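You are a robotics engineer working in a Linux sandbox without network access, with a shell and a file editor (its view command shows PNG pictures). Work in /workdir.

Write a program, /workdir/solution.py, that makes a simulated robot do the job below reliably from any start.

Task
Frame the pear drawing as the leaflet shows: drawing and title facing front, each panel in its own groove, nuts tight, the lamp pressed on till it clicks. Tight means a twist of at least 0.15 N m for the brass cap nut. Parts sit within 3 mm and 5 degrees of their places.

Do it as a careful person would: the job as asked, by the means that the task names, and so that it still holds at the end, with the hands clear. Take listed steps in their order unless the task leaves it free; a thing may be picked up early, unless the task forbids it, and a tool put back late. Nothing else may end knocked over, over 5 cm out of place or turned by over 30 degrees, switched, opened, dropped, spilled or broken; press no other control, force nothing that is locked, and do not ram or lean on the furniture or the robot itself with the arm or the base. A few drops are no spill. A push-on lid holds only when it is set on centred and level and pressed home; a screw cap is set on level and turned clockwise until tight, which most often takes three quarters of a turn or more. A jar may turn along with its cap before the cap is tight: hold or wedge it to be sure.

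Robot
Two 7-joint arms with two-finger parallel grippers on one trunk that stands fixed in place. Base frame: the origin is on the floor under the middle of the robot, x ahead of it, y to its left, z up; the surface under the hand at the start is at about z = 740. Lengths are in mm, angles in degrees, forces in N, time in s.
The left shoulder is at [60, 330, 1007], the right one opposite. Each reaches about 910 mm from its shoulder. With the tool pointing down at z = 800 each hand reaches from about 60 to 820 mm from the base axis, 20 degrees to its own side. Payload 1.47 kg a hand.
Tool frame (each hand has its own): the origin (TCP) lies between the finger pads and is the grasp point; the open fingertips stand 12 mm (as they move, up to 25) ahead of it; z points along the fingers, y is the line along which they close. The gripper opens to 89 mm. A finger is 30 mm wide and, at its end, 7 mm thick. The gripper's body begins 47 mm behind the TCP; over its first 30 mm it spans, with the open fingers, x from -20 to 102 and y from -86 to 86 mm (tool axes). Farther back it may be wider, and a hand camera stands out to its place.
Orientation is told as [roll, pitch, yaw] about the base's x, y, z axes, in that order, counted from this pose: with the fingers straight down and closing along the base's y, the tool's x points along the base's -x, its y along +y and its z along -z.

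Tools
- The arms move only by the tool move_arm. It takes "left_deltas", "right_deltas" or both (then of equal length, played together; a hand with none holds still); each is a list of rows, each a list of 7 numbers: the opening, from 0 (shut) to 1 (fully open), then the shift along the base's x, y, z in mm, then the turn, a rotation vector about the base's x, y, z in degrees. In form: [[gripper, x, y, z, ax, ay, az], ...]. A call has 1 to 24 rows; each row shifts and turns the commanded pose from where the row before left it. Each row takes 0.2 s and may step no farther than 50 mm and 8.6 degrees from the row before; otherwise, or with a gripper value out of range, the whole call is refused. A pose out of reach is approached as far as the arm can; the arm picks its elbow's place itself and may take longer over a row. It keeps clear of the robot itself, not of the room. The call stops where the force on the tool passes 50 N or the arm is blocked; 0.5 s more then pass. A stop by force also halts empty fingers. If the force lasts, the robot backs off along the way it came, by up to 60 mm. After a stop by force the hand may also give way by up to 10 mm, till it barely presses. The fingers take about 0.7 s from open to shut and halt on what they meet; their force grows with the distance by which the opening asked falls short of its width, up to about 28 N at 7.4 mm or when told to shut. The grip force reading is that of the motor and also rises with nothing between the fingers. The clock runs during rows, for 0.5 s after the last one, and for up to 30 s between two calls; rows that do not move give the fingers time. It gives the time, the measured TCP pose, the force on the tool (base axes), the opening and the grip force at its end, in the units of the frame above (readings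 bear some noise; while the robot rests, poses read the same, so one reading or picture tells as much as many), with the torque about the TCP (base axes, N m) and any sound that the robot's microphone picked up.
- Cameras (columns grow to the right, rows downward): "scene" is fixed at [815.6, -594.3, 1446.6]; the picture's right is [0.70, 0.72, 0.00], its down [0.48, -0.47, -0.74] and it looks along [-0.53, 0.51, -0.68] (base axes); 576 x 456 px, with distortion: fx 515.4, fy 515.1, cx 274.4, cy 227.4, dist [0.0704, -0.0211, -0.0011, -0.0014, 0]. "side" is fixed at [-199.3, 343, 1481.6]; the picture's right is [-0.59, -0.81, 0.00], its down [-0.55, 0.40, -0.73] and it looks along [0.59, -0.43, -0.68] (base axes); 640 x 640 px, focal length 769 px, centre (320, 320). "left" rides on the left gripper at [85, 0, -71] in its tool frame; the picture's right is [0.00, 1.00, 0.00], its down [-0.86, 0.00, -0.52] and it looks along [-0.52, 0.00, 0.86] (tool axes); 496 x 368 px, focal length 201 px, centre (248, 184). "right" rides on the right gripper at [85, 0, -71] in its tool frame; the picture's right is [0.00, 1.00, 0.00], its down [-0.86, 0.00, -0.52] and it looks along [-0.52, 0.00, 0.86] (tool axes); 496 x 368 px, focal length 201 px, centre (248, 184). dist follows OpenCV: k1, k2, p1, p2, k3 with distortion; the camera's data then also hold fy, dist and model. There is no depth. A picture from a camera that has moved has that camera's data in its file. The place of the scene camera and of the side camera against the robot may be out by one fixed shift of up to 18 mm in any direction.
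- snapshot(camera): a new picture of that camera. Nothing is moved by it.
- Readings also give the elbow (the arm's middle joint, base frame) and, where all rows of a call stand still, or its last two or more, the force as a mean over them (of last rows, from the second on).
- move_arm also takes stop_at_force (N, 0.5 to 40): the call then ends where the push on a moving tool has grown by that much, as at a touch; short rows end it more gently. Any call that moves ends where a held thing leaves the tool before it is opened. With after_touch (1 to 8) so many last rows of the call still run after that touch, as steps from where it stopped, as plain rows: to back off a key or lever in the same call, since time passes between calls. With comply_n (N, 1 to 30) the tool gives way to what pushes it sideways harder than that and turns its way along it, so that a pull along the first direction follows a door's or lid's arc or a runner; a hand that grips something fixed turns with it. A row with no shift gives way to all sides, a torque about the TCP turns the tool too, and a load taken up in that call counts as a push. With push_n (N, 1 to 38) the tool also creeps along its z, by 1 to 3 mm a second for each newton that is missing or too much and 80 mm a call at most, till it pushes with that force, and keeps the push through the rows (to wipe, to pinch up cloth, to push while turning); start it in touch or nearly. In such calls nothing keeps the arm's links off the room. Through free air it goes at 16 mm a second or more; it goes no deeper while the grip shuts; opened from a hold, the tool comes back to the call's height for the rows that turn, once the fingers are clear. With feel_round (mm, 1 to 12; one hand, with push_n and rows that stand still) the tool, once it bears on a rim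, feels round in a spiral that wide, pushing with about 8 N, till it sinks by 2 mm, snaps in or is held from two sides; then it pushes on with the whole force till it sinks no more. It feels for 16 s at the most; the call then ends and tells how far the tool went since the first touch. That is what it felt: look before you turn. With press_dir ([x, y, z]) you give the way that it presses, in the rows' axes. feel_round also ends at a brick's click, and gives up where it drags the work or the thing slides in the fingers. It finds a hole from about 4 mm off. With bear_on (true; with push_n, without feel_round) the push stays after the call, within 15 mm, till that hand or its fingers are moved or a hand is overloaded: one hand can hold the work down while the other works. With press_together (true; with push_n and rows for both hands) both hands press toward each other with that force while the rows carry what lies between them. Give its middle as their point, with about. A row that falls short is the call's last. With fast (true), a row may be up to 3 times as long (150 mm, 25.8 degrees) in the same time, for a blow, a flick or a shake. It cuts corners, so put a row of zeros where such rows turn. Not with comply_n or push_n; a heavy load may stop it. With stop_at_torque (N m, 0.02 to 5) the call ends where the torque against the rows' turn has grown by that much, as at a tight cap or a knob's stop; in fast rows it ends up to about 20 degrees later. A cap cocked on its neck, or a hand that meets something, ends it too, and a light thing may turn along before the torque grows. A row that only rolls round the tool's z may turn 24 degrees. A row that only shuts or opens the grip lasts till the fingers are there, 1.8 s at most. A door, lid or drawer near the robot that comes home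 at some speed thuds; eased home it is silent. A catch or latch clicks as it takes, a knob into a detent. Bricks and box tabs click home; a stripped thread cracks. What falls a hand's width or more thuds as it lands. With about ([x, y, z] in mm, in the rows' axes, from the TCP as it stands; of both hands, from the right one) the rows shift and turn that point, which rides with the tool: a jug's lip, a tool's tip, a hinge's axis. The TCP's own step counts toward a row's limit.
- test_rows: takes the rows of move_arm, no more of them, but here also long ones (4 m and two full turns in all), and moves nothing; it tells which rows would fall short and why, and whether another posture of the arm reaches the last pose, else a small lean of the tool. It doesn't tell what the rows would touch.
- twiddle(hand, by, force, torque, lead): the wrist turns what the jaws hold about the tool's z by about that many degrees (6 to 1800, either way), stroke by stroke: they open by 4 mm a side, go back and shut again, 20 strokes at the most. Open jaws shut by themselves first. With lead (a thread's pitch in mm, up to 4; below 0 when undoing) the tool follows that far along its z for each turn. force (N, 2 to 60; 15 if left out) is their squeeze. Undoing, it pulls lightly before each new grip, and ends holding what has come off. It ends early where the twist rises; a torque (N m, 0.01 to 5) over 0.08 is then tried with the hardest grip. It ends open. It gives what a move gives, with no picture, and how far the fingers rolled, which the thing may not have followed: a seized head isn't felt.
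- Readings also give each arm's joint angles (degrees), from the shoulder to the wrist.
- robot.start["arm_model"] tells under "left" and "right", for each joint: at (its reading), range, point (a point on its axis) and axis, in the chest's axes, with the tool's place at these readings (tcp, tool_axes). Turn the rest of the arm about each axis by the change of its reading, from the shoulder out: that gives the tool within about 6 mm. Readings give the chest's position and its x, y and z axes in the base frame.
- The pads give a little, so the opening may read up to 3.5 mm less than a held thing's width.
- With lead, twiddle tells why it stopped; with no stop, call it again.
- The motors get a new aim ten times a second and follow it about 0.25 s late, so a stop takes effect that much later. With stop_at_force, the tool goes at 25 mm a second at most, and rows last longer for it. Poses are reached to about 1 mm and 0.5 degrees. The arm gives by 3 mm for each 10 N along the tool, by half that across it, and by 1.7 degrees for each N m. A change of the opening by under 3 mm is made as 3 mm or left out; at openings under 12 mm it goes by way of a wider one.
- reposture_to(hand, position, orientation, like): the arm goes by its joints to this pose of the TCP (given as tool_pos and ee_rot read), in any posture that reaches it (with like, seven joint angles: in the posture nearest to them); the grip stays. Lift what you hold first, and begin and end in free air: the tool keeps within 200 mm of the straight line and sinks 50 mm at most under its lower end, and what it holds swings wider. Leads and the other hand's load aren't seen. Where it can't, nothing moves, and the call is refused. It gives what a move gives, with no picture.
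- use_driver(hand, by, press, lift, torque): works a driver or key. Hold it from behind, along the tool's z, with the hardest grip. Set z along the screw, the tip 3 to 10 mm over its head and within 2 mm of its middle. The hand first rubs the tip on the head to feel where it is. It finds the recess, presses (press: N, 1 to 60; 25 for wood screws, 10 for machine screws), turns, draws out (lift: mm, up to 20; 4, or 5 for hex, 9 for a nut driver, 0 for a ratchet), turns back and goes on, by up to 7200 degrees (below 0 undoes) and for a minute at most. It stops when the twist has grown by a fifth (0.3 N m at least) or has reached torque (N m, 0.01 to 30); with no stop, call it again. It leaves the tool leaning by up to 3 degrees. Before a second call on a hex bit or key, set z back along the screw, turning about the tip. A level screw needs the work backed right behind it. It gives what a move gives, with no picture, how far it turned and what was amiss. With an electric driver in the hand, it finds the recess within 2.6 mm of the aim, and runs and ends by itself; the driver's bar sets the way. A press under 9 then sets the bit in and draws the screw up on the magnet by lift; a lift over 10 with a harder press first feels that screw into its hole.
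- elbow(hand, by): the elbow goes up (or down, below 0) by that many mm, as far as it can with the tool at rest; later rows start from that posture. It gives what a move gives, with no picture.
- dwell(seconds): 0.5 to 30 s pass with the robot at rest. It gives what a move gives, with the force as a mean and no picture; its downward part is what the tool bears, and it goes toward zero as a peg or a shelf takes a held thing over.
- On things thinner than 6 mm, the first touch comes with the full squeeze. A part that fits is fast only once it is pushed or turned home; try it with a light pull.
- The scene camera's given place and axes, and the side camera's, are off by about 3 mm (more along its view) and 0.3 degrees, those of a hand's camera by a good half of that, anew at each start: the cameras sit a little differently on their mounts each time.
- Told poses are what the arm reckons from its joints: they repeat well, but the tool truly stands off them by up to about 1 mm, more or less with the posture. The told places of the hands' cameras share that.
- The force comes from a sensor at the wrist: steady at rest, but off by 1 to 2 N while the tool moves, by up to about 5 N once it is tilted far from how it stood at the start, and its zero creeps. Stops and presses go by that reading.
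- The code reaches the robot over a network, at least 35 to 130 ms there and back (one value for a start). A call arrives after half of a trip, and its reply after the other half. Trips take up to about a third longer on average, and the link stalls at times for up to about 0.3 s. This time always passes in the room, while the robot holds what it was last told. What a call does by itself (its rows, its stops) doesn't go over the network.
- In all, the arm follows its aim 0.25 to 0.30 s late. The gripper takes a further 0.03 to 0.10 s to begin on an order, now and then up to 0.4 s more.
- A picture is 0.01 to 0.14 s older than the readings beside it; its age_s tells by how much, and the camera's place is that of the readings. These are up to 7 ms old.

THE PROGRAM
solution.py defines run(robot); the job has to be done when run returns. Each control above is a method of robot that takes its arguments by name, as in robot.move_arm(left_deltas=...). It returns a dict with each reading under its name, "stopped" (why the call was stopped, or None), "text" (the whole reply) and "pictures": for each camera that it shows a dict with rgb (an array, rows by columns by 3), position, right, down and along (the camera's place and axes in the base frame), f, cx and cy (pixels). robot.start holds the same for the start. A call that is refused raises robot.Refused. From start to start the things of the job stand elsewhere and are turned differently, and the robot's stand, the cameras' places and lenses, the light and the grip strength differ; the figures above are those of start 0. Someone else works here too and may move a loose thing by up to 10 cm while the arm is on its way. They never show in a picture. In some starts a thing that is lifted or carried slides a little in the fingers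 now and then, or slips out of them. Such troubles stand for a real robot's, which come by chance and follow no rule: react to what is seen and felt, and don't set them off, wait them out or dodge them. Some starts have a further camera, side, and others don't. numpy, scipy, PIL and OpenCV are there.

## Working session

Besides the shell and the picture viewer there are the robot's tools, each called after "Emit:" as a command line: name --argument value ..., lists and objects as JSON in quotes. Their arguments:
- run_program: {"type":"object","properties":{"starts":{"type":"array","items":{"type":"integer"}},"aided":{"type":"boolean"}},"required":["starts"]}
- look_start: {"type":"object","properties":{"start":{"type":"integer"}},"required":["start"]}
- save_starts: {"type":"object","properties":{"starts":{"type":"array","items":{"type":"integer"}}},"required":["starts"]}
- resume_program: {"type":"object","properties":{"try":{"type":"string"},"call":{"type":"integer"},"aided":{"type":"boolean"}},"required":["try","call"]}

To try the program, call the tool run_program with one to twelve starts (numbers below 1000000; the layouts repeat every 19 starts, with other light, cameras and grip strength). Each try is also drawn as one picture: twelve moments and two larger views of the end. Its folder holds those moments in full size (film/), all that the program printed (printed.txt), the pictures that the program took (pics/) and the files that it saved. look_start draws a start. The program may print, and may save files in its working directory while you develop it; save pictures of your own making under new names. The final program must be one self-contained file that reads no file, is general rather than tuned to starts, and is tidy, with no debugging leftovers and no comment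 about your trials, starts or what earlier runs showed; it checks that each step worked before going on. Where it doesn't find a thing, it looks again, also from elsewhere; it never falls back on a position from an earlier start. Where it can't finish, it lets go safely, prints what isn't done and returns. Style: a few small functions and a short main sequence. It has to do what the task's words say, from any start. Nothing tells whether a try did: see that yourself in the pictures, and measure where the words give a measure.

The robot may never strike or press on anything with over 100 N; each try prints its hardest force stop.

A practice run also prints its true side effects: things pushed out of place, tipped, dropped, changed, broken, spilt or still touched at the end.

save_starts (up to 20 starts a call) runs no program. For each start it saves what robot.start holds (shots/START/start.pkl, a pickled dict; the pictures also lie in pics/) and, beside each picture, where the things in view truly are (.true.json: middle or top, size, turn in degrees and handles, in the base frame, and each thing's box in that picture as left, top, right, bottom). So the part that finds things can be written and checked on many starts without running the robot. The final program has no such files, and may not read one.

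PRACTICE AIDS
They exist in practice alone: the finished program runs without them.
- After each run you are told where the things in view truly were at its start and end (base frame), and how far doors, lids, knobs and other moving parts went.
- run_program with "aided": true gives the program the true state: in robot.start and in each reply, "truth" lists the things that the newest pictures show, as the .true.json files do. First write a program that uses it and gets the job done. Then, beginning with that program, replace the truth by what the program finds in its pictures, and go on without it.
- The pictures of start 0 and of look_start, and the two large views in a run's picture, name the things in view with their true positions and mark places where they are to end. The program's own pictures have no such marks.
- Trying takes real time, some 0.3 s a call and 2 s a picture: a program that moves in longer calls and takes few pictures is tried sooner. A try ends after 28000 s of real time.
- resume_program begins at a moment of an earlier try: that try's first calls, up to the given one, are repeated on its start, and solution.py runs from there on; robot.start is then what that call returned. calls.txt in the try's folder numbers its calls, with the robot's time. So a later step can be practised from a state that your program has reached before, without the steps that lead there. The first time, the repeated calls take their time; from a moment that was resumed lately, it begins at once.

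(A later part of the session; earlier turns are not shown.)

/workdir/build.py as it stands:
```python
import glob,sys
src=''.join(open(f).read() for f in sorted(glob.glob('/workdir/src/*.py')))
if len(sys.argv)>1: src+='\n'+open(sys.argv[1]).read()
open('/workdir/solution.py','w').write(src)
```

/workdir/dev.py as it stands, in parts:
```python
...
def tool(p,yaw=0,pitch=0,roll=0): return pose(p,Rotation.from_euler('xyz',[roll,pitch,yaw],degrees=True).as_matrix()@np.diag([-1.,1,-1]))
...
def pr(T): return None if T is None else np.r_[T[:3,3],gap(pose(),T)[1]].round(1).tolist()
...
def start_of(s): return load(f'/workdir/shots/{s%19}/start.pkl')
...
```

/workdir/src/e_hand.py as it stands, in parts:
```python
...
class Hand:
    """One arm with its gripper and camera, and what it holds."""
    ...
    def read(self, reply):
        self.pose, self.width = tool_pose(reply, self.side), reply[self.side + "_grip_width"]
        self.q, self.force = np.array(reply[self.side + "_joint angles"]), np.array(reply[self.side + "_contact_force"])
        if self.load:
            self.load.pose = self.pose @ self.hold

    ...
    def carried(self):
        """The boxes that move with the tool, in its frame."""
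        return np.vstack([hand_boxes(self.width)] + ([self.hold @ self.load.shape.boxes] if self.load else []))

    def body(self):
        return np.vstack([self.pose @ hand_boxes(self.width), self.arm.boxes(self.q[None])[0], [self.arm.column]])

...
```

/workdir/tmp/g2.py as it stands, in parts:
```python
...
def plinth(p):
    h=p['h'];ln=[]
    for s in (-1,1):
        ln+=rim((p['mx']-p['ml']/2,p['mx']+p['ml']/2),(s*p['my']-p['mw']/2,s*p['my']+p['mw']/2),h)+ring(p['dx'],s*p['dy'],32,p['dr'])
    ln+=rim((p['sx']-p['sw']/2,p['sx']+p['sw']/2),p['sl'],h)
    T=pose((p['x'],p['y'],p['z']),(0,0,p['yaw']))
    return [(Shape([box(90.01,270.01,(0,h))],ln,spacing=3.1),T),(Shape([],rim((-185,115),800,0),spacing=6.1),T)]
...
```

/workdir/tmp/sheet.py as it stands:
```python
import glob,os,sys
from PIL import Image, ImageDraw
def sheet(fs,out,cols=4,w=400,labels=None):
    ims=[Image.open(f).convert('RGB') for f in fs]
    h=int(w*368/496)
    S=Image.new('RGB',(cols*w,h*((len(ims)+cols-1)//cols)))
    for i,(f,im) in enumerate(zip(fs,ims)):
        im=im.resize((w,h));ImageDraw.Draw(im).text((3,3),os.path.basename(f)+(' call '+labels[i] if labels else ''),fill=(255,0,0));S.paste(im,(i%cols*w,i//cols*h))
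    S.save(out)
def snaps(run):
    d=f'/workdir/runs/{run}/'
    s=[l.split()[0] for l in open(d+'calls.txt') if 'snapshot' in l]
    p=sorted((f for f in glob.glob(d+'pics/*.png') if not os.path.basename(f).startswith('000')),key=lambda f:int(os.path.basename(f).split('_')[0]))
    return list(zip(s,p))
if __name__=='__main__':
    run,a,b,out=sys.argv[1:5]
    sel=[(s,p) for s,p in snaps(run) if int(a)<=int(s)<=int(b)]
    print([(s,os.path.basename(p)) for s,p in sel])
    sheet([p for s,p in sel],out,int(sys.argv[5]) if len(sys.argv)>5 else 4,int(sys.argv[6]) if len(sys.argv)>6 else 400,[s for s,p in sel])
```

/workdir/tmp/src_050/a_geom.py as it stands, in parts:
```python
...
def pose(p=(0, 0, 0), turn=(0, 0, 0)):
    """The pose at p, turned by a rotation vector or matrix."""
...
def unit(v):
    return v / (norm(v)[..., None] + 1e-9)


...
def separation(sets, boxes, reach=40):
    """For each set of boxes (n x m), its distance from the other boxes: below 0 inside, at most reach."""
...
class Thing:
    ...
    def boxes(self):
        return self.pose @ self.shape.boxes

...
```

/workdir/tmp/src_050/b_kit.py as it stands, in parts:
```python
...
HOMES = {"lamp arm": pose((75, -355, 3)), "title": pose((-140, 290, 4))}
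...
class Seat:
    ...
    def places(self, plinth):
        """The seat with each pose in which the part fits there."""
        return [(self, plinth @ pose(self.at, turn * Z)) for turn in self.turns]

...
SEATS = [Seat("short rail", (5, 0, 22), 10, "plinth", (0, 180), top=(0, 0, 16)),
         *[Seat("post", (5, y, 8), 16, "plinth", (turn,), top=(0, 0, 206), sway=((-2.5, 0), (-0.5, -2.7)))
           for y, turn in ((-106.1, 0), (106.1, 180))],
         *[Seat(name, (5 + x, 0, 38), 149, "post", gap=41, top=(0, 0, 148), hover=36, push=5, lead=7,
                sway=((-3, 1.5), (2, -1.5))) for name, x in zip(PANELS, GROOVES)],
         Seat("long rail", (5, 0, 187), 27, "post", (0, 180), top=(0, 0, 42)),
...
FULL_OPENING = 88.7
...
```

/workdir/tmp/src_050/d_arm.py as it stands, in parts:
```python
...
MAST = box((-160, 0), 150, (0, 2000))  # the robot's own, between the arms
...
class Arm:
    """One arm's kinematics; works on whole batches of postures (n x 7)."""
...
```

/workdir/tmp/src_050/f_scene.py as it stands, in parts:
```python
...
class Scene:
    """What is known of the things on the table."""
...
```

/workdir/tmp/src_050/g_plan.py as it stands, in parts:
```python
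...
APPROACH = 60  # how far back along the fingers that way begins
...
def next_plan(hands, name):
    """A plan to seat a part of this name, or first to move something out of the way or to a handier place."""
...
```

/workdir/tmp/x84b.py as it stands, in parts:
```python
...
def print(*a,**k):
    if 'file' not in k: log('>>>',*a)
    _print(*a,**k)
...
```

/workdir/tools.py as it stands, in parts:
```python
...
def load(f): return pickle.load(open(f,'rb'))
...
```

Emit:
run_program --starts '[87,88,89,90,91,95]'

```text
start 87: the program ran to its end; ended at 1318 s after 540 calls; force stops 0; side effects: none; picture: runs/050_start87/film.png
truly, at the start (base frame, mm): short bottom rail middle [320.0, 115.0, 754.0], turned -90.0 degrees; grooved post middle [578.0, -51.0, 755.0], turned -180.0 degrees; grooved post middle [372.0, -248.0, 766.0], turned -127.0 degrees; clear pane middle [473.0, 290.0, 824.0], turned -90.0 degrees; window mount middle [387.0, 290.0, 824.0], turned -90.0 degrees; pear drawing middle [428.0, 290.0, 824.0], turned -90.0 degrees; backing board middle [518.0, 290.0, 824.0], turned -90.0 degrees; long top rail middle [288.0, -367.0, 767.0], turned -105.0 degrees; lamp arm middle [505.0, -350.0, 778.0], turned -90.0 degrees; title plate middle [310.0, 295.0, 763.0], turned -90.0 degrees; brass cap nut middle [413.0, -176.0, 756.0], turned -126.0 degrees; brass cap nut middle [421.0, -254.0, 756.0], turned -90.0 degrees; picture lamp middle [370.0, -330.0, 754.0], turned -90.0 degrees; frame plinth middle [450.0, 5.0, 762.0], turned -90.0 degrees; green parts board middle [415.0, 5.0, 758.0], turned -90.0 degrees; framing leaflet middle [710.0, 64.0, 873.0], turned -91.0 degrees
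truly, at the end (base frame, mm): short bottom rail middle [455.0, 5.0, 776.0], turned -90.0 degrees; grooved post middle [455.0, 111.0, 857.0], turned -91.0 degrees; grooved post middle [455.0, -100.0, 857.0], turned 89.0 degrees; clear pane middle [444.0, 5.0, 858.0], turned -90.0 degrees; window mount middle [451.0, 5.0, 858.0], turned -90.0 degrees; pear drawing middle [459.0, 5.0, 858.0], turned -90.0 degrees; backing board middle [466.0, 5.0, 858.0], turned -90.0 degrees; long top rail middle [455.0, 5.0, 954.0], turned -90.0 degrees; lamp arm middle [435.0, 5.0, 978.0], turned -90.0 degrees; title plate middle [419.0, 6.0, 774.0], turned -90.0 degrees; brass cap nut middle [455.0, 111.0, 959.0], turned -146.0 degrees; brass cap nut middle [455.0, -100.0, 959.0], turned -82.0 degrees; picture lamp middle [416.0, 5.0, 1005.0], turned -88.0 degrees
Trouble: the post slipped out of the fingers
The drawing is framed.

start 88: the program ran to its end; ended at 1451 s after 573 calls; force stops 0; side effects: none; picture: runs/050_start88/film.png
truly, at the start (base frame, mm): short bottom rail middle [238.0, 121.0, 754.0], turned 92.0 degrees; grooved post middle [408.0, -237.0, 849.0], turned 169.0 degrees; grooved post middle [318.0, -199.0, 757.0], turned -168.0 degrees; clear pane middle [423.0, 290.0, 824.0], turned -90.0 degrees; window mount middle [337.0, 290.0, 824.0], turned -90.0 degrees; pear drawing middle [378.0, 290.0, 824.0], turned -90.0 degrees; backing board middle [468.0, 290.0, 824.0], turned -90.0 degrees; long top rail middle [270.0, -140.0, 767.0], turned -90.0 degrees; lamp arm middle [455.0, -350.0, 778.0], turned -90.0 degrees; title plate middle [260.0, 295.0, 763.0], turned -90.0 degrees; brass cap nut middle [370.0, -195.0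, 756.0], turned -90.0 degrees; brass cap nut middle [370.0, -255.0, 756.0], turned -90.0 degrees; picture lamp middle [353.0, -319.0, 754.0], turned 30.0 degrees; frame plinth middle [400.0, 5.0, 762.0], turned -90.0 degrees; green parts board middle [365.0, 5.0, 758.0], turned -90.0 degrees; framing leaflet middle [703.0, 84.0, 873.0], turned -79.0 degrees
truly, at the end (base frame, mm): short bottom rail middle [405.0, 5.0, 776.0], turned 90.0 degrees; grooved post middle [405.0, -100.0, 857.0], turned 89.0 degrees; grooved post middle [405.0, 111.0, 857.0], turned -91.0 degrees; clear pane middle [394.0, 5.0, 858.0], turned -90.0 degrees; window mount middle [401.0, 5.0, 858.0], turned -90.0 degrees; pear drawing middle [409.0, 5.0, 858.0], turned -90.0 degrees; backing board middle [416.0, 5.0, 858.0], turned -90.0 degrees; long top rail middle [405.0, 5.0, 954.0], turned -90.0 degrees; lamp arm middle [385.0, 5.0, 978.0], turned -90.0 degrees; title plate middle [370.0, 5.0, 774.0], turned -90.0 degrees; brass cap nut middle [405.0, -100.0, 959.0], turned -114.0 degrees; brass cap nut middle [405.0, 111.0, 959.0], turned -47.0 degrees; picture lamp middle [366.0, 5.0, 1005.0], turned 91.0 degrees
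Trouble: the short rail slipped out of the fingers
Trouble: the post slipped out of the fingers
The drawing is framed.

start 89: the program ran to its end; ended at 1473 s after 591 calls; force stops 0; side effects: none; picture: runs/050_start89/film.png
truly, at the start (base frame, mm): short bottom rail middle [596.0, 179.0, 754.0], turned -102.0 degrees; grooved post middle [421.0, -48.0, 849.0], turned 155.0 degrees; grooved post middle [572.0, -213.0, 766.0], turned -90.0 degrees; clear pane middle [523.0, 390.0, 824.0], turned -90.0 degrees; window mount middle [437.0, 390.0, 824.0], turned -90.0 degrees; pear drawing middle [478.0, 390.0, 824.0], turned -90.0 degrees; backing board middle [568.0, 390.0, 824.0], turned -90.0 degrees; long top rail middle [370.0, -40.0, 767.0], turned -90.0 degrees; lamp arm middle [555.0, -250.0, 778.0], turned -89.0 degrees; title plate middle [360.0, 395.0, 763.0], turned -90.0 degrees; brass cap nut middle [470.0, -95.0, 756.0], turned -90.0 degrees; brass cap nut middle [470.0, -155.0, 756.0], turned -90.0 degrees; picture lamp middle [420.0, -230.0, 754.0], turned -90.0 degrees; frame plinth middle [500.0, 105.0, 762.0], turned -90.0 degrees; green parts board middle [465.0, 105.0, 758.0], turned -90.0 degrees; framing leaflet middle [799.0, 47.0, 873.0], turned -90.0 degrees
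truly, at the end (base frame, mm): short bottom rail middle [505.0, 106.0, 776.0], turned -90.0 degrees; grooved post middle [505.0, 0.0, 857.0], turned 89.0 degrees; grooved post middle [505.0, 211.0, 857.0], turned -91.0 degrees; clear pane middle [494.0, 106.0, 858.0], turned -90.0 degrees; window mount middle [501.0, 106.0, 858.0], turned -90.0 degrees; pear drawing middle [509.0, 106.0, 858.0], turned -90.0 degrees; backing board middle [516.0, 106.0, 858.0], turned -90.0 degrees; long top rail middle [505.0, 105.0, 954.0], turned -90.0 degrees; lamp arm middle [485.0, 105.0, 978.0], turned -90.0 degrees; title plate middle [469.0, 106.0, 774.0], turned -89.0 degrees; brass cap nut middle [505.0, 0.0, 959.0], turned -115.0 degrees; brass cap nut middle [505.0, 211.0, 959.0], turned -91.0 degrees; picture lamp middle [466.0, 105.0, 1005.0], turned -90.0 degrees
Trouble: the nut slipped out of the fingers
The drawing is framed.

start 90: the program ran to its end; ended at 1782 s after 701 calls; force stops 0; side effects: none; picture: runs/050_start90/film.png
truly, at the start (base frame, mm): short bottom rail middle [298.0, 148.0, 754.0], turned -123.0 degrees; grooved post middle [464.0, -37.0, 779.0], turned -131.0 degrees; grooved post middle [372.0, -171.0, 849.0], turned 152.0 degrees; clear pane middle [473.0, 340.0, 824.0], turned -90.0 degrees; window mount middle [387.0, 340.0, 824.0], turned -90.0 degrees; pear drawing middle [428.0, 340.0, 824.0], turned -90.0 degrees; backing board middle [518.0, 340.0, 824.0], turned -90.0 degrees; long top rail middle [320.0, -90.0, 767.0], turned -90.0 degrees; lamp arm middle [505.0, -300.0, 778.0], turned -90.0 degrees; title plate middle [310.0, 345.0, 763.0], turned -90.0 degrees; brass cap nut middle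 [420.0, -145.0, 756.0], turned -90.0 degrees; brass cap nut middle [420.0, -205.0, 756.0], turned -90.0 degrees; picture lamp middle [370.0, -280.0, 754.0], turned -90.0 degrees; framing leaflet middle [707.0, -50.0, 873.0], turned -86.0 degrees; frame plinth middle [450.0, 55.0, 762.0], turned -90.0 degrees; green parts board middle [415.0, 55.0, 758.0], turned -90.0 degrees
truly, at the end (base frame, mm): short bottom rail middle [455.0, 55.0, 776.0], turned -90.0 degrees; grooved post middle [455.0, -51.0, 857.0], turned 89.0 degrees; grooved post middle [455.0, 161.0, 857.0], turned -91.0 degrees; clear pane middle [444.0, 56.0, 858.0], turned -90.0 degrees; window mount middle [451.0, 55.0, 858.0], turned -90.0 degrees; pear drawing middle [459.0, 55.0, 858.0], turned -90.0 degrees; backing board middle [466.0, 55.0, 858.0], turned -90.0 degrees; long top rail middle [455.0, 55.0, 954.0], turned -90.0 degrees; lamp arm middle [435.0, 54.0, 978.0], turned -90.0 degrees; title plate middle [419.0, 55.0, 774.0], turned -90.0 degrees; brass cap nut middle [455.0, 161.0, 959.0], turned 69.0 degrees; picture lamp middle [416.0, 54.0, 1005.0], turned -90.0 degrees
Trouble: the fingers missed the nut
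Trouble: the nut slipped out of the fingers
The drawing is framed.

start 91: the program ran to its end; ended at 1580 s after 637 calls; force stops 0; side effects: none; picture: runs/050_start91/film.png
truly, at the start (base frame, mm): short bottom rail middle [270.0, 65.0, 754.0], turned -90.0 degrees; grooved post middle [538.0, -95.0, 755.0], turned -180.0 degrees; grooved post middle [607.0, -375.0, 752.0], turned 169.0 degrees; clear pane middle [423.0, 240.0, 824.0], turned -90.0 degrees; window mount middle [337.0, 240.0, 824.0], turned -90.0 degrees; pear drawing middle [378.0, 240.0, 824.0], turned -90.0 degrees; backing board middle [468.0, 240.0, 824.0], turned -90.0 degrees; long top rail middle [239.0, -192.0, 767.0], turned 88.0 degrees; lamp arm middle [455.0, -400.0, 778.0], turned -90.0 degrees; title plate middle [260.0, 245.0, 763.0], turned -90.0 degrees; brass cap nut middle [356.0, -252.0, 756.0], turned -47.0 degrees; brass cap nut middle [370.0, -305.0, 756.0], turned -90.0 degrees; picture lamp middle [320.0, -380.0, 754.0], turned -90.0 degrees; frame plinth middle [400.0, -45.0, 762.0], turned -90.0 degrees; framing leaflet middle [673.0, -114.0, 873.0], turned -100.0 degrees; green parts board middle [365.0, -45.0, 758.0], turned -90.0 degrees
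truly, at the end (base frame, mm): short bottom rail middle [405.0, -44.0, 776.0], turned -90.0 degrees; grooved post middle [405.0, 61.0, 857.0], turned -91.0 degrees; grooved post middle [405.0, -151.0, 857.0], turned 89.0 degrees; clear pane middle [394.0, -44.0, 858.0], turned -90.0 degrees; window mount middle [401.0, -45.0, 858.0], turned -90.0 degrees; pear drawing middle [409.0, -45.0, 858.0], turned -90.0 degrees; backing board middle [416.0, -45.0, 858.0], turned -90.0 degrees; long top rail middle [405.0, -45.0, 954.0], turned 90.0 degrees; lamp arm middle [385.0, -45.0, 978.0], turned -90.0 degrees; title plate middle [263.0, 1.0, 759.0], turned -44.0 degrees; brass cap nut middle [405.0, -151.0, 959.0], turned -68.0 degrees; brass cap nut middle [405.0, 61.0, 959.0], turned -54.0 degrees; picture lamp middle [366.0, -45.0, 1005.0], turned -89.0 degrees; green parts board middle [365.0, -45.0, 758.0], turned -90.0 degrees; frame plinth middle [400.0, -45.0, 762.0], turned -90.0 degrees
Trouble: the post slipped out of the fingers
Trouble: the post is no longer where it was
Trouble: the post is not in sight
Trouble: the lamp slipped out of the fingers
Trouble: the left hand finds no way
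Trouble: the left hand didn't get through: out of reach
Trouble: the left hand didn't get through: out of reach
Trouble: the left hand didn't get through: out of reach
Trouble: the left hand didn't get through: out of reach
Trouble: the left hand didn't get through: out of reach
Trouble: the left hand didn't get through: out of reach
Trouble: the left hand didn't get through: out of reach
Trouble: the left hand didn't get through: out of reach
Trouble: the left hand didn't get through: out of reach
Trouble: the left hand didn't get through: out of reach
Trouble: the left hand didn't get through: out of reach
Not done: title

start 95: the program ran to its end; ended at 1223 s after 482 calls; force stops 0; side effects: none; picture: runs/050_start95/film.png
truly, at the start (base frame, mm): short bottom rail middle [213.0, -72.0, 754.0], turned -90.0 degrees; grooved post middle [253.0, -424.0, 757.0], turned 179.0 degrees; grooved post middle [548.0, -137.0, 751.0], turned -164.0 degrees; clear pane middle [423.0, 190.0, 824.0], turned -90.0 degrees; window mount middle [337.0, 190.0, 824.0], turned -90.0 degrees; pear drawing middle [378.0, 190.0, 824.0], turned -90.0 degrees; backing board middle [468.0, 190.0, 824.0], turned -90.0 degrees; long top rail middle [270.0, -240.0, 767.0], turned -90.0 degrees; lamp arm middle [455.0, -450.0, 778.0], turned -90.0 degrees; title plate middle [260.0, 195.0, 763.0], turned -90.0 degrees; brass cap nut middle [370.0, -295.0, 756.0], turned -90.0 degrees; brass cap nut middle [371.0, -335.0, 756.0], turned 113.0 degrees; picture lamp middle [347.0, -432.0, 754.0], turned -56.0 degrees; frame plinth middle [400.0, -95.0, 762.0], turned -90.0 degrees; green parts board middle [365.0, -95.0, 758.0], turned -90.0 degrees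; framing leaflet middle [692.0, -107.0, 873.0], turned -78.0 degrees
truly, at the end (base frame, mm): short bottom rail middle [405.0, -95.0, 776.0], turned -90.0 degrees; grooved post middle [405.0, -201.0, 857.0], turned 89.0 degrees; grooved post middle [405.0, 11.0, 857.0], turned -91.0 degrees; clear pane middle [394.0, -95.0, 858.0], turned -90.0 degrees; window mount middle [401.0, -95.0, 858.0], turned -90.0 degrees; pear drawing middle [409.0, -96.0, 858.0], turned -90.0 degrees; backing board middle [416.0, -96.0, 858.0], turned -90.0 degrees; long top rail middle [405.0, -95.0, 954.0], turned -89.0 degrees; lamp arm middle [385.0, -95.0, 978.0], turned -89.0 degrees; title plate middle [369.0, -95.0, 774.0], turned -90.0 degrees; brass cap nut middle [405.0, 11.0, 959.0], turned -85.0 degrees; brass cap nut middle [405.0, -201.0, 959.0], turned 149.0 degrees; picture lamp middle [366.0, -95.0, 1005.0], turned 91.0 degrees
The drawing is framed.
```

```bash
cd /workdir; tail -75 runs/050_start91/calls.txt | tr '\n' ';'; echo; grep twiddle runs/050_start90/calls.txt | tr '\n' ';'; python tmp/sheet.py 050_start91 560 640 tmp/s91.png
```

```text
559 1431.6 s move_arm;560 1431.7 s snapshot;561 1431.8 s snapshot;562 1431.9 s snapshot;563 1433.4 s move_arm;564 1433.5 s snapshot;565 1433.6 s snapshot;566 1436.7 s move_arm;567 1436.7 s snapshot;568 1436.8 s snapshot;569 1438.3 s move_arm;570 1440.0 s move_arm;571 1443.6 s move_arm;572 1443.6 s snapshot;573 1447.8 s move_arm;574 1450.9 s move_arm;575 1450.9 s snapshot;576 1454.3 s move_arm;577 1454.4 s snapshot;578 1458.8 s move_arm;579 1458.9 s snapshot;580 1464.2 s move_arm;581 1466.3 s reposture_to;582 1471.4 s reposture_to;583 1472.7 s reposture_to;584 1473.5 s move_arm;585 1474.8 s reposture_to;586 1477.5 s reposture_to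;587 1478.6 s reposture_to;588 1479.6 s reposture_to;589 1485.4 s move_arm;590 1487.0 s move_arm;591 1487.1 s snapshot;592 1490.7 s move_arm;593 1490.8 s snapshot;594 1495.3 s move_arm;595 1495.3 s snapshot;596 1498.1 s move_arm;597 1498.1 s snapshot;598 1501.6 s move_arm;599 1501.6 s snapshot;600 1505.1 s move_arm;601 1505.1 s snapshot;602 1507.9 s move_arm;603 1508.0 s snapshot;604 1510.4 s move_arm;605 1510.5 s snapshot;606 1523.0 s move_arm;607 1525.8 s move_arm;608 1525.9 s snapshot;609 1531.6 s move_arm;610 1533.4 s move_arm;611 1538.5 s move_arm;612 1538.5 s snapshot;613 1542.0 s move_arm;614 1542.0 s snapshot;615 1546.4 s move_arm;616 1546.5 s snapshot;617 1552.5 s move_arm;618 1555.6 s reposture_to;619 1560.0 s reposture_to;620 1561.4 s reposture_to;621 1562.2 s move_arm;622 1567.9 s move_arm;623 1569.2 s move_arm;624 1570.3 s move_arm;625 1571.4 s move_arm;626 1572.6 s move_arm;627 1573.7 s move_arm;628 1574.8 s move_arm;629 1576.0 s move_arm;630 1577.1 s move_arm;631 1578.2 s move_arm;632 1579.2 s move_arm;633 1580.2 s move_arm;
396 836.7 s twiddle;398 874.6 s twiddle;400 904.3 s twiddle;402 942.2 s twiddle;404 979.2 s twiddle;554 1363.8 s twiddle;556 1393.2 s twiddle;558 1430.7 s twiddle;560 1459.8 s twiddle;562 1503.6 s twiddle;[('560', '613_left.png'), ('561', '614_left.png'), ('562', '615_right.png'), ('564', '617_left.png'), ('565', '618_right.png'), ('567', '621_left.png'), ('568', '622_right.png'), ('572', '626_right.png'), ('575', '629_right.png'), ('577', '631_right.png'), ('579', '633_right.png'), ('591', '649_left.png'), ('593', '651_right.png'), ('595', '653_right.png'), ('597', '655_right.png'), ('599', '657_right.png'), ('601', '659_right.png'), ('603', '661_right.png'), ('605', '663_left.png'), ('608', '667_left.png'), ('612', '671_right.png'),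 ('614', '673_right.png'), ('616', '675_right.png')]
```

View /workdir/runs/050_start91/film.png

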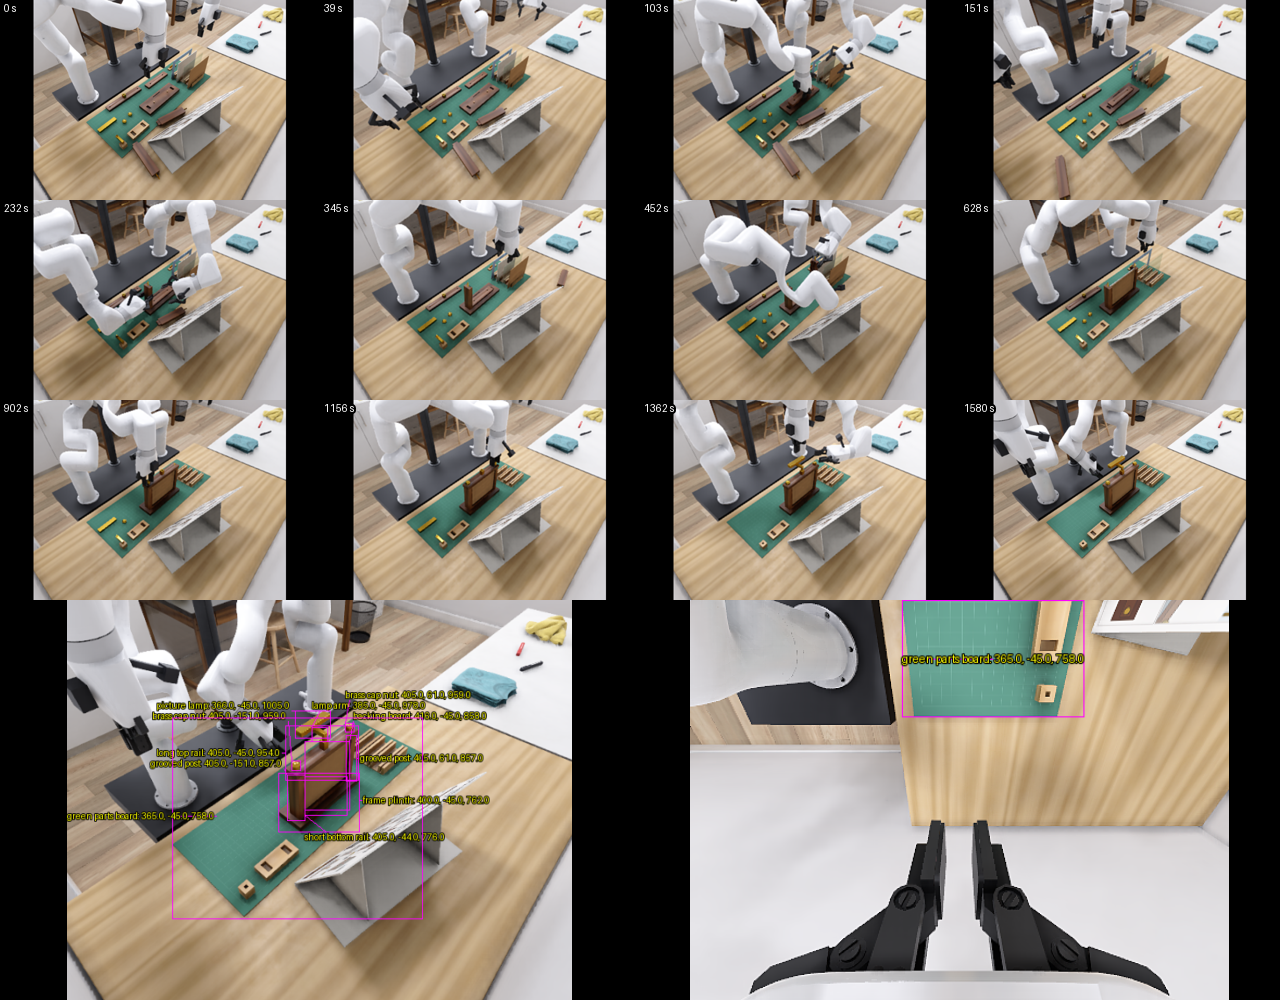

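View /workdir/runs/050_start90/film.png

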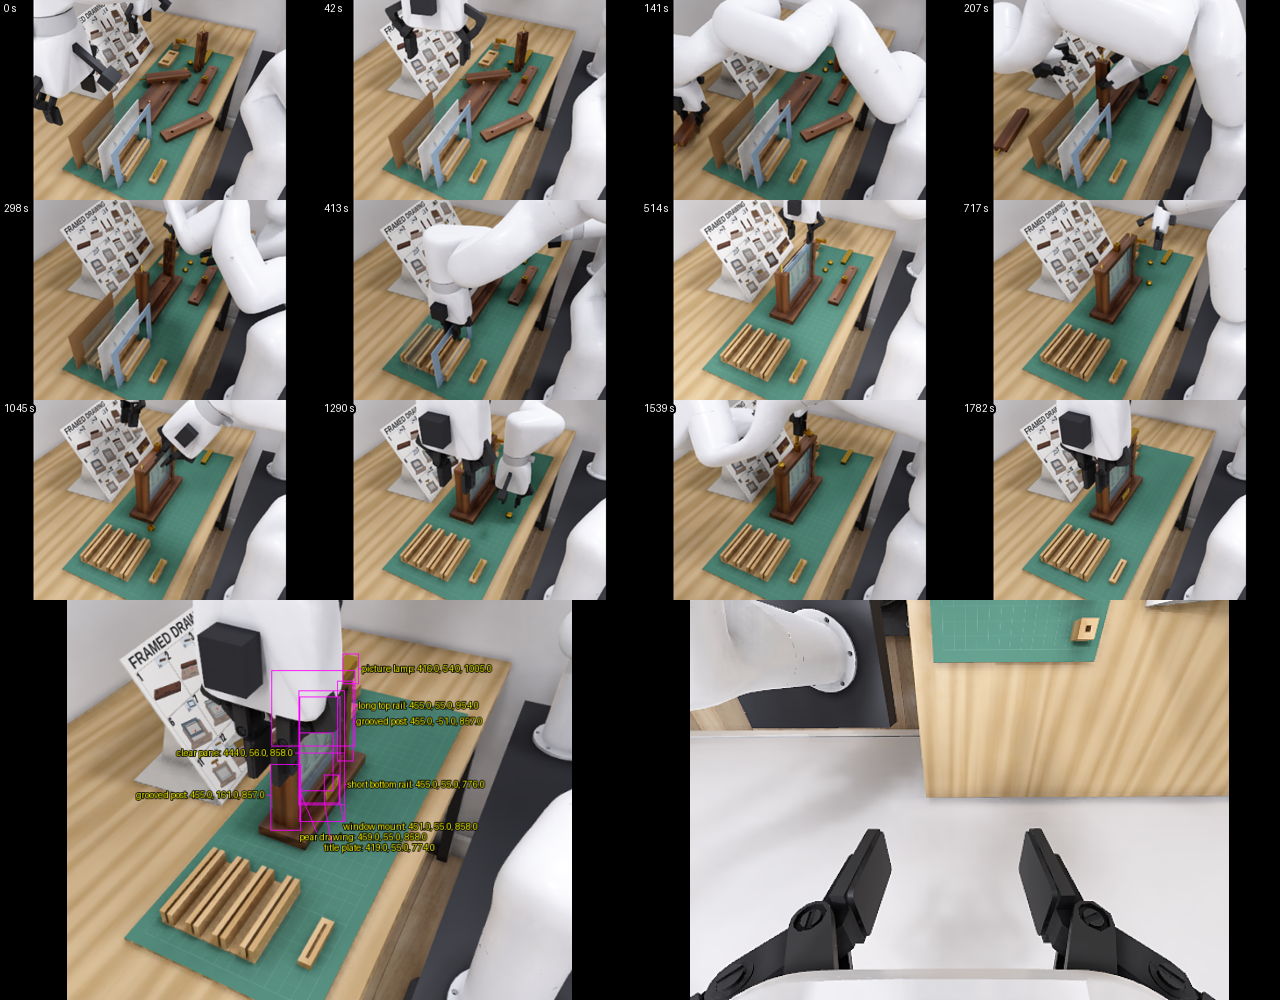

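```bash
cd /workdir && cat tmp/t5.py; python tmp/sheet.py 050_start90 575 584 tmp/s90.png 3 420; cat > tmp/x91.py <<'E'
def run(robot):
    s=robot.start
    print({k:s[k] for k in s if not k.startswith(('chest','text','pict','truth','arm_model'))})
    import pickle;pickle.dump({k:s[k] for k in s if k!='pictures'},open('start.pk','wb'))
    h=Hand(robot,'left',Scene());back=-h.pose[:3,2];inw=unit((h.arm.shoulder-h.pose[:3,3])*(1,1,0))
    for n,w in dict(back=back,up=Z,flat=unit(back*(1,1,0)),inward=inw,out=-inw).items():
        r=robot.test_rows(left_deltas=[[h.width/FULL_OPENING,*map(float,15*w),0,0,0]]*2)
        print(n,{k:r[k] for k in r if k not in('pictures','truth')} if n=='back' else r['text'][:300])
E
python build.py tmp/x91.py
```

```text
import sys;B_=sys.argv[1:];sys.argv=['x']
exec(open('/workdir/tmp/q8.py').read())
def show(p): return f"{p.hand.side[0]} c{p.cost:.0f} w{p.width:.0f} lean {angle((p.part.pose@p.tool)[:3,2],-Z):.0f}/{angle((p.goal@p.tool)[:3,2],-Z):.0f} to {p.seat.name} {p.goal[:2,3].round()} up {p.goal[2,:3].round()+0}"
def chain(sc,hands,t):
    for _ in range(6):
        t0=time.time()
        try: p=next_plan(hands,'title')
        except Trouble as e: print('    ',e,round(time.time()-t0));return
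        print('    ',show(p),round(time.time()-t0),'s',flush=True);t.pose=p.goal
        if p.seat in SEATS: return
if B_:
  run=B_[0];n=[int(l.split()[1][1:]) for l in open(f'/workdir/runs/{run}/log.txt') if 'PLAN title' in l][0]
  for a in B_[1:]:
    x,y,yaw,lie=map(float,a.split(","));sc,hands=setup(run,n);t=sc.parts[8]
    t.pose=pose((x,y,sc.floor([(x,y,0)])[0]+(1.5 if lie%180 else 13)),yaw*Z)@pose(turn=lie*Y)@pose(-TITLE.middle);print(a);chain(sc,hands,t)
[('575', '627_right.png'), ('577', '629_left.png'), ('578', '630_left.png'), ('579', '631_right.png'), ('581', '634_left.png'), ('582', '635_right.png'), ('584', '637_left.png')]
```

View /workdir/tmp/s90.png

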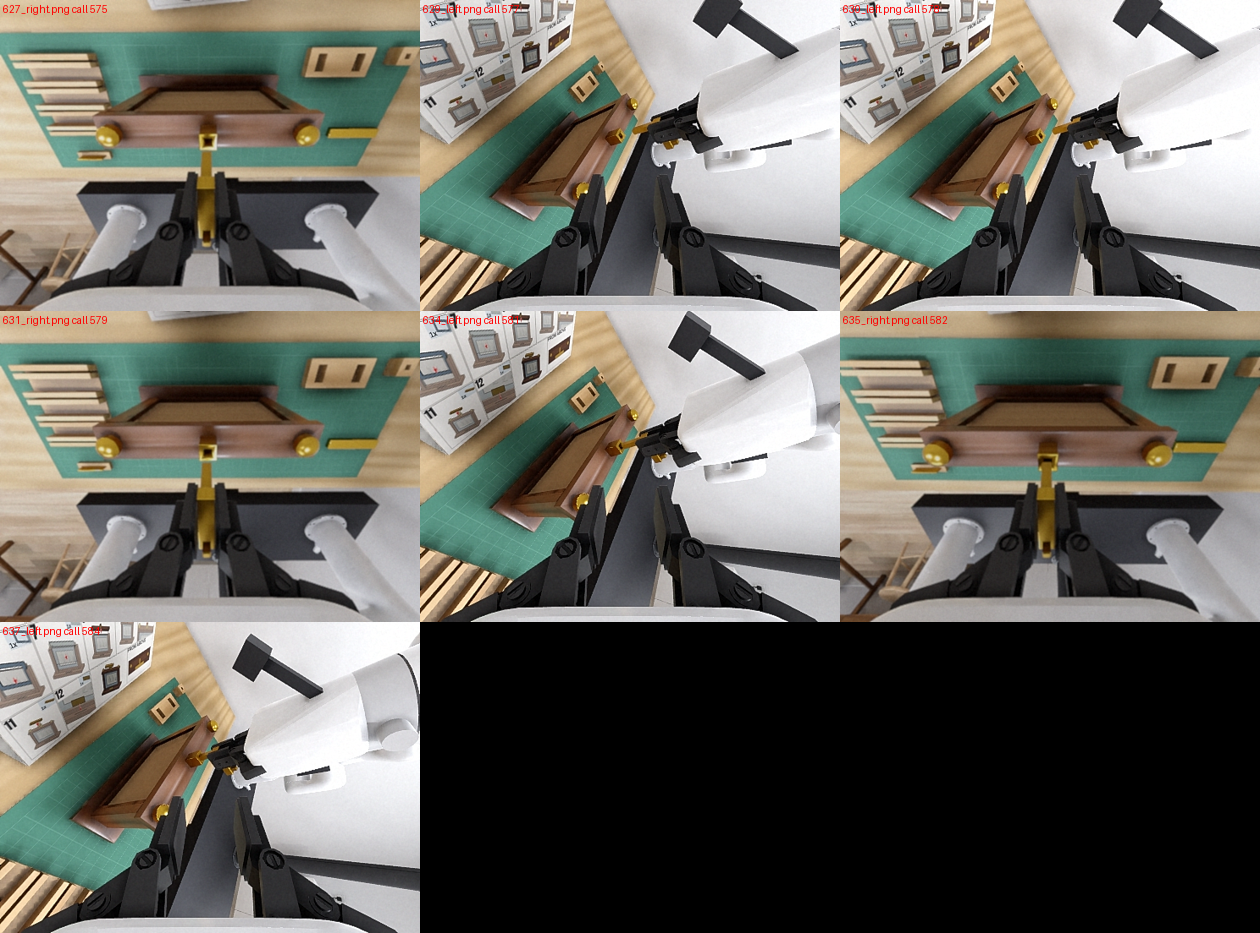

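Emit:
resume_program --try "050_start91" --call 622

```text
start 91: the program ran to its end; ended at 1565 s after 5 calls; force stops 0; side effects: none; picture: runs/051_start91/film.png
truly, at the start (base frame, mm): short bottom rail middle [270.0, 65.0, 754.0], turned -90.0 degrees; grooved post middle [538.0, -95.0, 755.0], turned -180.0 degrees; grooved post middle [607.0, -375.0, 752.0], turned 169.0 degrees; clear pane middle [423.0, 240.0, 824.0], turned -90.0 degrees; window mount middle [337.0, 240.0, 824.0], turned -90.0 degrees; pear drawing middle [378.0, 240.0, 824.0], turned -90.0 degrees; backing board middle [468.0, 240.0, 824.0], turned -90.0 degrees; long top rail middle [239.0, -192.0, 767.0], turned 88.0 degrees; lamp arm middle [455.0, -400.0, 778.0], turned -90.0 degrees; title plate middle [260.0, 245.0, 763.0], turned -90.0 degrees; brass cap nut middle [356.0, -252.0, 756.0], turned -47.0 degrees; brass cap nut middle [370.0, -305.0, 756.0], turned -90.0 degrees; picture lamp middle [320.0, -380.0, 754.0], turned -90.0 degrees; frame plinth middle [400.0, -45.0, 762.0], turned -90.0 degrees; framing leaflet middle [673.0, -114.0, 873.0], turned -100.0 degrees; green parts board middle [365.0, -45.0, 758.0], turned -90.0 degrees
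truly, at the end (base frame, mm): short bottom rail middle [405.0, -44.0, 776.0], turned -90.0 degrees; grooved post middle [405.0, 61.0, 857.0], turned -91.0 degrees; grooved post middle [405.0, -151.0, 857.0], turned 89.0 degrees; clear pane middle [394.0, -44.0, 858.0], turned -90.0 degrees; window mount middle [401.0, -45.0, 858.0], turned -90.0 degrees; pear drawing middle [409.0, -45.0, 858.0], turned -90.0 degrees; backing board middle [416.0, -45.0, 858.0], turned -90.0 degrees; long top rail middle [405.0, -45.0, 954.0], turned 90.0 degrees; lamp arm middle [385.0, -45.0, 978.0], turned -90.0 degrees; title plate middle [263.0, 1.0, 759.0], turned -44.0 degrees; brass cap nut middle [405.0, -151.0, 959.0], turned -68.0 degrees; brass cap nut middle [405.0, 61.0, 959.0], turned -54.0 degrees; picture lamp middle [366.0, -45.0, 1005.0], turned -89.0 degrees; green parts board middle [365.0, -45.0, 758.0], turned -90.0 degrees; frame plinth middle [400.0, -45.0, 762.0], turned -90.0 degrees
{'stopped': None, 'clock': 1565.1, 'left_tool_pos': [185.4, -30.1, 924.4], 'left_ee_rot': [-6.4, -30.5, 53.0], 'left_contact_force': [-0.4, -0.6, -0.8], 'left_moment': [0.08, -0.05, 0.02], 'left_grip_width': 72.4, 'left_finger_force': 0.0, 'left_joint angles': [77.3, -0.5, 7.9, 126.0, -25.6, 75.4, -32.4], 'left_elbow': [63.7, 280.0, 1300.1], 'right_tool_pos': [309.7, -440.0, 1157.1], 'right_ee_rot': [0.0, -0.2, -89.9], 'right_contact_force': [-0.4, -0.6, -0.3], 'right_moment': [0.09, -0.07, 0.0], 'right_grip_width': 14.8, 'right_finger_force': 0.0, 'right_joint angles': [-20.9, -36.0, -1.6, 117.2, -1.1, 98.8, -112.4], 'right_elbow': [-62.0, -285.1, 1275.1], "left joints allow a turn about the tool's z of": [140.0, -200.0]}
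back {'stopped': None, 'text': 'every row is in reach', 'every row is in reach': ''}
up every row is in reach
flat every row is in reach
inward every row is in reach
out every row is in reach
```

Emit:
resume_program --try "050_start91" --call 623

```text
start 91: the program ran to its end; ended at 1567 s after 5 calls; force stops 0; side effects: none; picture: runs/052_start91/film.png
truly, at the start (base frame, mm): short bottom rail middle [270.0, 65.0, 754.0], turned -90.0 degrees; grooved post middle [538.0, -95.0, 755.0], turned -180.0 degrees; grooved post middle [607.0, -375.0, 752.0], turned 169.0 degrees; clear pane middle [423.0, 240.0, 824.0], turned -90.0 degrees; window mount middle [337.0, 240.0, 824.0], turned -90.0 degrees; pear drawing middle [378.0, 240.0, 824.0], turned -90.0 degrees; backing board middle [468.0, 240.0, 824.0], turned -90.0 degrees; long top rail middle [239.0, -192.0, 767.0], turned 88.0 degrees; lamp arm middle [455.0, -400.0, 778.0], turned -90.0 degrees; title plate middle [260.0, 245.0, 763.0], turned -90.0 degrees; brass cap nut middle [356.0, -252.0, 756.0], turned -47.0 degrees; brass cap nut middle [370.0, -305.0, 756.0], turned -90.0 degrees; picture lamp middle [320.0, -380.0, 754.0], turned -90.0 degrees; frame plinth middle [400.0, -45.0, 762.0], turned -90.0 degrees; framing leaflet middle [673.0, -114.0, 873.0], turned -100.0 degrees; green parts board middle [365.0, -45.0, 758.0], turned -90.0 degrees
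truly, at the end (base frame, mm): short bottom rail middle [405.0, -44.0, 776.0], turned -90.0 degrees; grooved post middle [405.0, 61.0, 857.0], turned -91.0 degrees; grooved post middle [405.0, -151.0, 857.0], turned 89.0 degrees; clear pane middle [394.0, -44.0, 858.0], turned -90.0 degrees; window mount middle [401.0, -45.0, 858.0], turned -90.0 degrees; pear drawing middle [409.0, -45.0, 858.0], turned -90.0 degrees; backing board middle [416.0, -45.0, 858.0], turned -90.0 degrees; long top rail middle [405.0, -45.0, 954.0], turned 90.0 degrees; lamp arm middle [385.0, -45.0, 978.0], turned -90.0 degrees; title plate middle [263.0, 1.0, 759.0], turned -44.0 degrees; brass cap nut middle [405.0, -151.0, 959.0], turned -68.0 degrees; brass cap nut middle [405.0, 61.0, 959.0], turned -54.0 degrees; picture lamp middle [366.0, -45.0, 1005.0], turned -89.0 degrees; green parts board middle [365.0, -45.0, 758.0], turned -90.0 degrees; frame plinth middle [400.0, -45.0, 762.0], turned -90.0 degrees
{'stopped': None, 'clock': 1566.3, 'left_tool_pos': [219.6, -33.6, 852.0], 'left_ee_rot': [-2.7, -41.4, 48.5], 'left_contact_force': [-0.4, 0.1, -0.5], 'left_moment': [0.0, -0.04, -0.03], 'left_grip_width': 72.4, 'left_finger_force': 0.0, 'left_joint angles': [80.5, 15.1, 3.2, 121.8, -33.5, 74.7, -30.4], 'left_elbow': [77.7, 204.0, 1276.1], 'left hand out of reach, approached as far as the arm can': 'row 3 (row 3: the arm would meet the other arm; short by 3.0 mm and 0.0 degrees)', 'right_tool_pos': [309.8, -440.0, 1157.1], 'right_ee_rot': [-0.1, -0.1, -90.0], 'right_contact_force': [-0.8, -0.8, 0.0], 'right_moment': [0.11, -0.13, 0.01], 'right_grip_width': 14.8, 'right_finger_force': 0.0, 'right_joint angles': [-20.9, -36.0, -1.6, 117.2, -1.1, 98.8, -112.4], 'right_elbow': [-62.0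, -285.1, 1275.1], "left joints allow a turn about the tool's z of": [60.0, -210.0]}
back {'stopped': None, 'text': 'left hand would fall short: row 1, 2 (row 1: the arm would meet the other arm; short by 15.0 mm and 0.0 degrees; no clear posture reaches the last pose from here; it does with the tool turned by [-7.0, -8.0, -10.0] degrees about the base axes)', 'left hand would fall short': 'row 1, 2 (row 1: the arm would meet the other arm; short by 15.0 mm and 0.0 degrees; no clear posture reaches the last pose from here; it does with the tool turned by [-7.0, -8.0, -10.0] degrees about the base axes)'}
up left hand would fall short: row 1, 2 (row 1: the arm would meet the other arm; short by 14.0 mm and 0.0 degrees; another posture of the arm reaches the last pose)
flat left hand would fall short: row 1, 2 (row 1: the arm would meet the other arm; short by 15.0 mm and 0.0 degrees; no clear posture reaches the last pose from here; it does with the tool turned by [-7.0, -8.0, -10.0] degrees about the base axes)
inward every row is in reach
out left hand would fall short: row 1, 2 (row 1: the arm would meet the other arm; short by 15.0 mm and 0.0 degrees; no clear posture reaches the last pose from here; it does with the tool turned by [-7.0, -8.0, -10.0] degrees about the base axes)
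```

```bash
cd /workdir && python build.py; cat > tmp/r91.py <<'E'
exec(open('/workdir/dev.py').read())
def setup(start,xy,leaf):
    class R: pass
    robot=R();robot.start=start
    sc=Scene();hands=[Hand(robot,s,sc) for s in('left','right')];hands[0].other,hands[1].other=hands[1],hands[0]
    B=pose((*xy,746));sc.board=sc.holders.pose=sc.plinth.pose=B;sc.leaflet.pose=pose((*leaf[:2],740),leaf[2]*Z);sc.known=True
    free=list(sc.parts)
    for seat in SEATS[:12]:
        p=[p for p in free if p.name==seat.name][0];free.remove(p);p.seat=seat;p.pose=seat.places(B)[0][1]
    free[0].pose=B@HOMES['title']
    return sc,hands,free[0]
S=load('/workdir/runs/052_start91/start.pk')
if __name__=='__main__':
    sc,hands,t=setup(S,(400,-45),(673,-114,-10));t.pose=pose((263,1,746),46*Z);L,Rr=hands
    print('shoulders',L.arm.shoulder,Rr.arm.shoulder,[Arm(start_of(s),'left').shoulder.round().tolist() for s in range(19)])
    own=np.vstack([L.pose@L.carried(),L.arm.boxes(L.q[None])[0]])
    for k,b in dict(keep=[Rr.arm.keep_out],col=[Rr.arm.column],mast=[MAST],body=Rr.body(),upper=Rr.arm.boxes(Rr.q[None])[0][:1],things=sc.boxes()).items():
        print(k,separation(own[:,None],np.array(b),200)[10:].round())
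    p=next_plan(hands,'title');print(p.hand.side,p.cost,pr(t.pose@p.tool@pose(-APPROACH*Z)),pr(L.pose),[q.round() for q in p.postures])
E
python tmp/r91.py; grep -h "out of reach" runs/0[34]*/log.txt | cut -c1-250 | head
```

```text
shoulders [  60.1  330.  1007.1] [  60.1 -330.  1007.1] [[60.0, 330.0, 1007.0], [60.0, 330.0, 1007.0], [60.0, 330.0, 1007.0], [60.0, 330.0, 1007.0], [60.0, 330.0, 1007.0], [60.0, 330.0, 1007.0], [60.0, 330.0, 1007.0], [60.0, 330.0, 1007.0], [60.0, 330.0, 1007.0], [60.0, 330.0, 1007.0], [60.0, 330.0, 1007.0], [60.0, 330.0, 1007.0], [60.0, 330.0, 1007.0], [60.0, 330.0, 1007.0], [60.0, 330.0, 1007.0], [60.0, 330.0, 1007.0], [60.0, 330.0, 1007.0], [60.0, 330.0, 1007.0], [60.0, 330.0, 1007.0]]
keep [118.  80. 151.  80.  95. 200. 200. 200.  83.  78.  28.]
col [168. 120. 186. 115. 130. 200. 200. 200. 128. 123.  63.]
mast [126.  92. 161. 114. 121.  52.  42.  51. 108.  48.  72.]
body [168. 120. 186. 115. 124. 200. 200. 200. 128. 119.  56.]
upper [175. 127. 200. 138. 124. 200. 200. 200. 129. 119.  56.]
things [125. 128. 137.  85. 134. 185. 200. 200. 141. 152. 169.]
left 64.19280234737214 [230.1, -33.1, 823.3, -53.5, 126.1, 22.2] [219.6, -33.6, 852.0, -56.4, 128.2, 18.7] [array([ 83.,  21.,  -0., 120., -35.,  74., -31.]), array([ 63.,  11.,   0., 136., -80.,  40., -49.])]
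  1082 #462    ! right move_arm [616.5, 3.1, 1062.0] [0.4, -0.1, 0.3] [-0.01, 0.04, 0.01] None {'right hand out of reach, approached as far as the arm can': 'row 2 (row 2: the arm is stretched; short by 7.0 mm and 0.0 degrees)'}
  1082 #462 >>> Trouble: the right hand didn't get through: out of reach
  1174 #530    ! right move_arm [616.6, 2.8, 1047.0] [0.2, 0.2, 0.1] [-0.03, 0.03, 0.01] None {'right hand out of reach, approached as far as the arm can': 'row 1 (row 1: the arm is stretched; short by 5.0 mm and 0.0 degrees)'}
  1174 #530 >>> Trouble: the right hand didn't get through: out of reach
  1175 #531    ! right move_arm [615.2, 2.2, 1050.2] [0.3, 0.1, 0.3] [-0.03, 0.06, -0.01] None {'right hand out of reach, approached as far as the arm can': 'row 2 (row 2: the arm is stretched; short by 6.0 mm and 0.0 degrees)'}
  1175 #531 >>> Trouble: the right hand didn't get through: out of reach
  1176 #532    ! right move_arm [613.6, 1.1, 1053.5] [0.2, 0.2, 0.3] [-0.03, 0.04, 0.01] None {'right hand out of reach, approached as far as the arm can': 'row 2 (row 2: the arm is stretched; short by 6.0 mm and 0.0 degrees)'}
  1176 #532 >>> Trouble: the right hand didn't get through: out of reach
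  1177 #533    ! right move_arm [612.9, 0.7, 1057.4] [0.4, 0.0, 0.1] [-0.01, 0.07, 0.01] None {'right hand out of reach, approached as far as the arm can': 'row 2 (row 2: the arm is stretched; short by 5.0 mm and 0.0 degrees)'}
  1177 #533 >>> Trouble: the right hand didn't get through: out of reach
```

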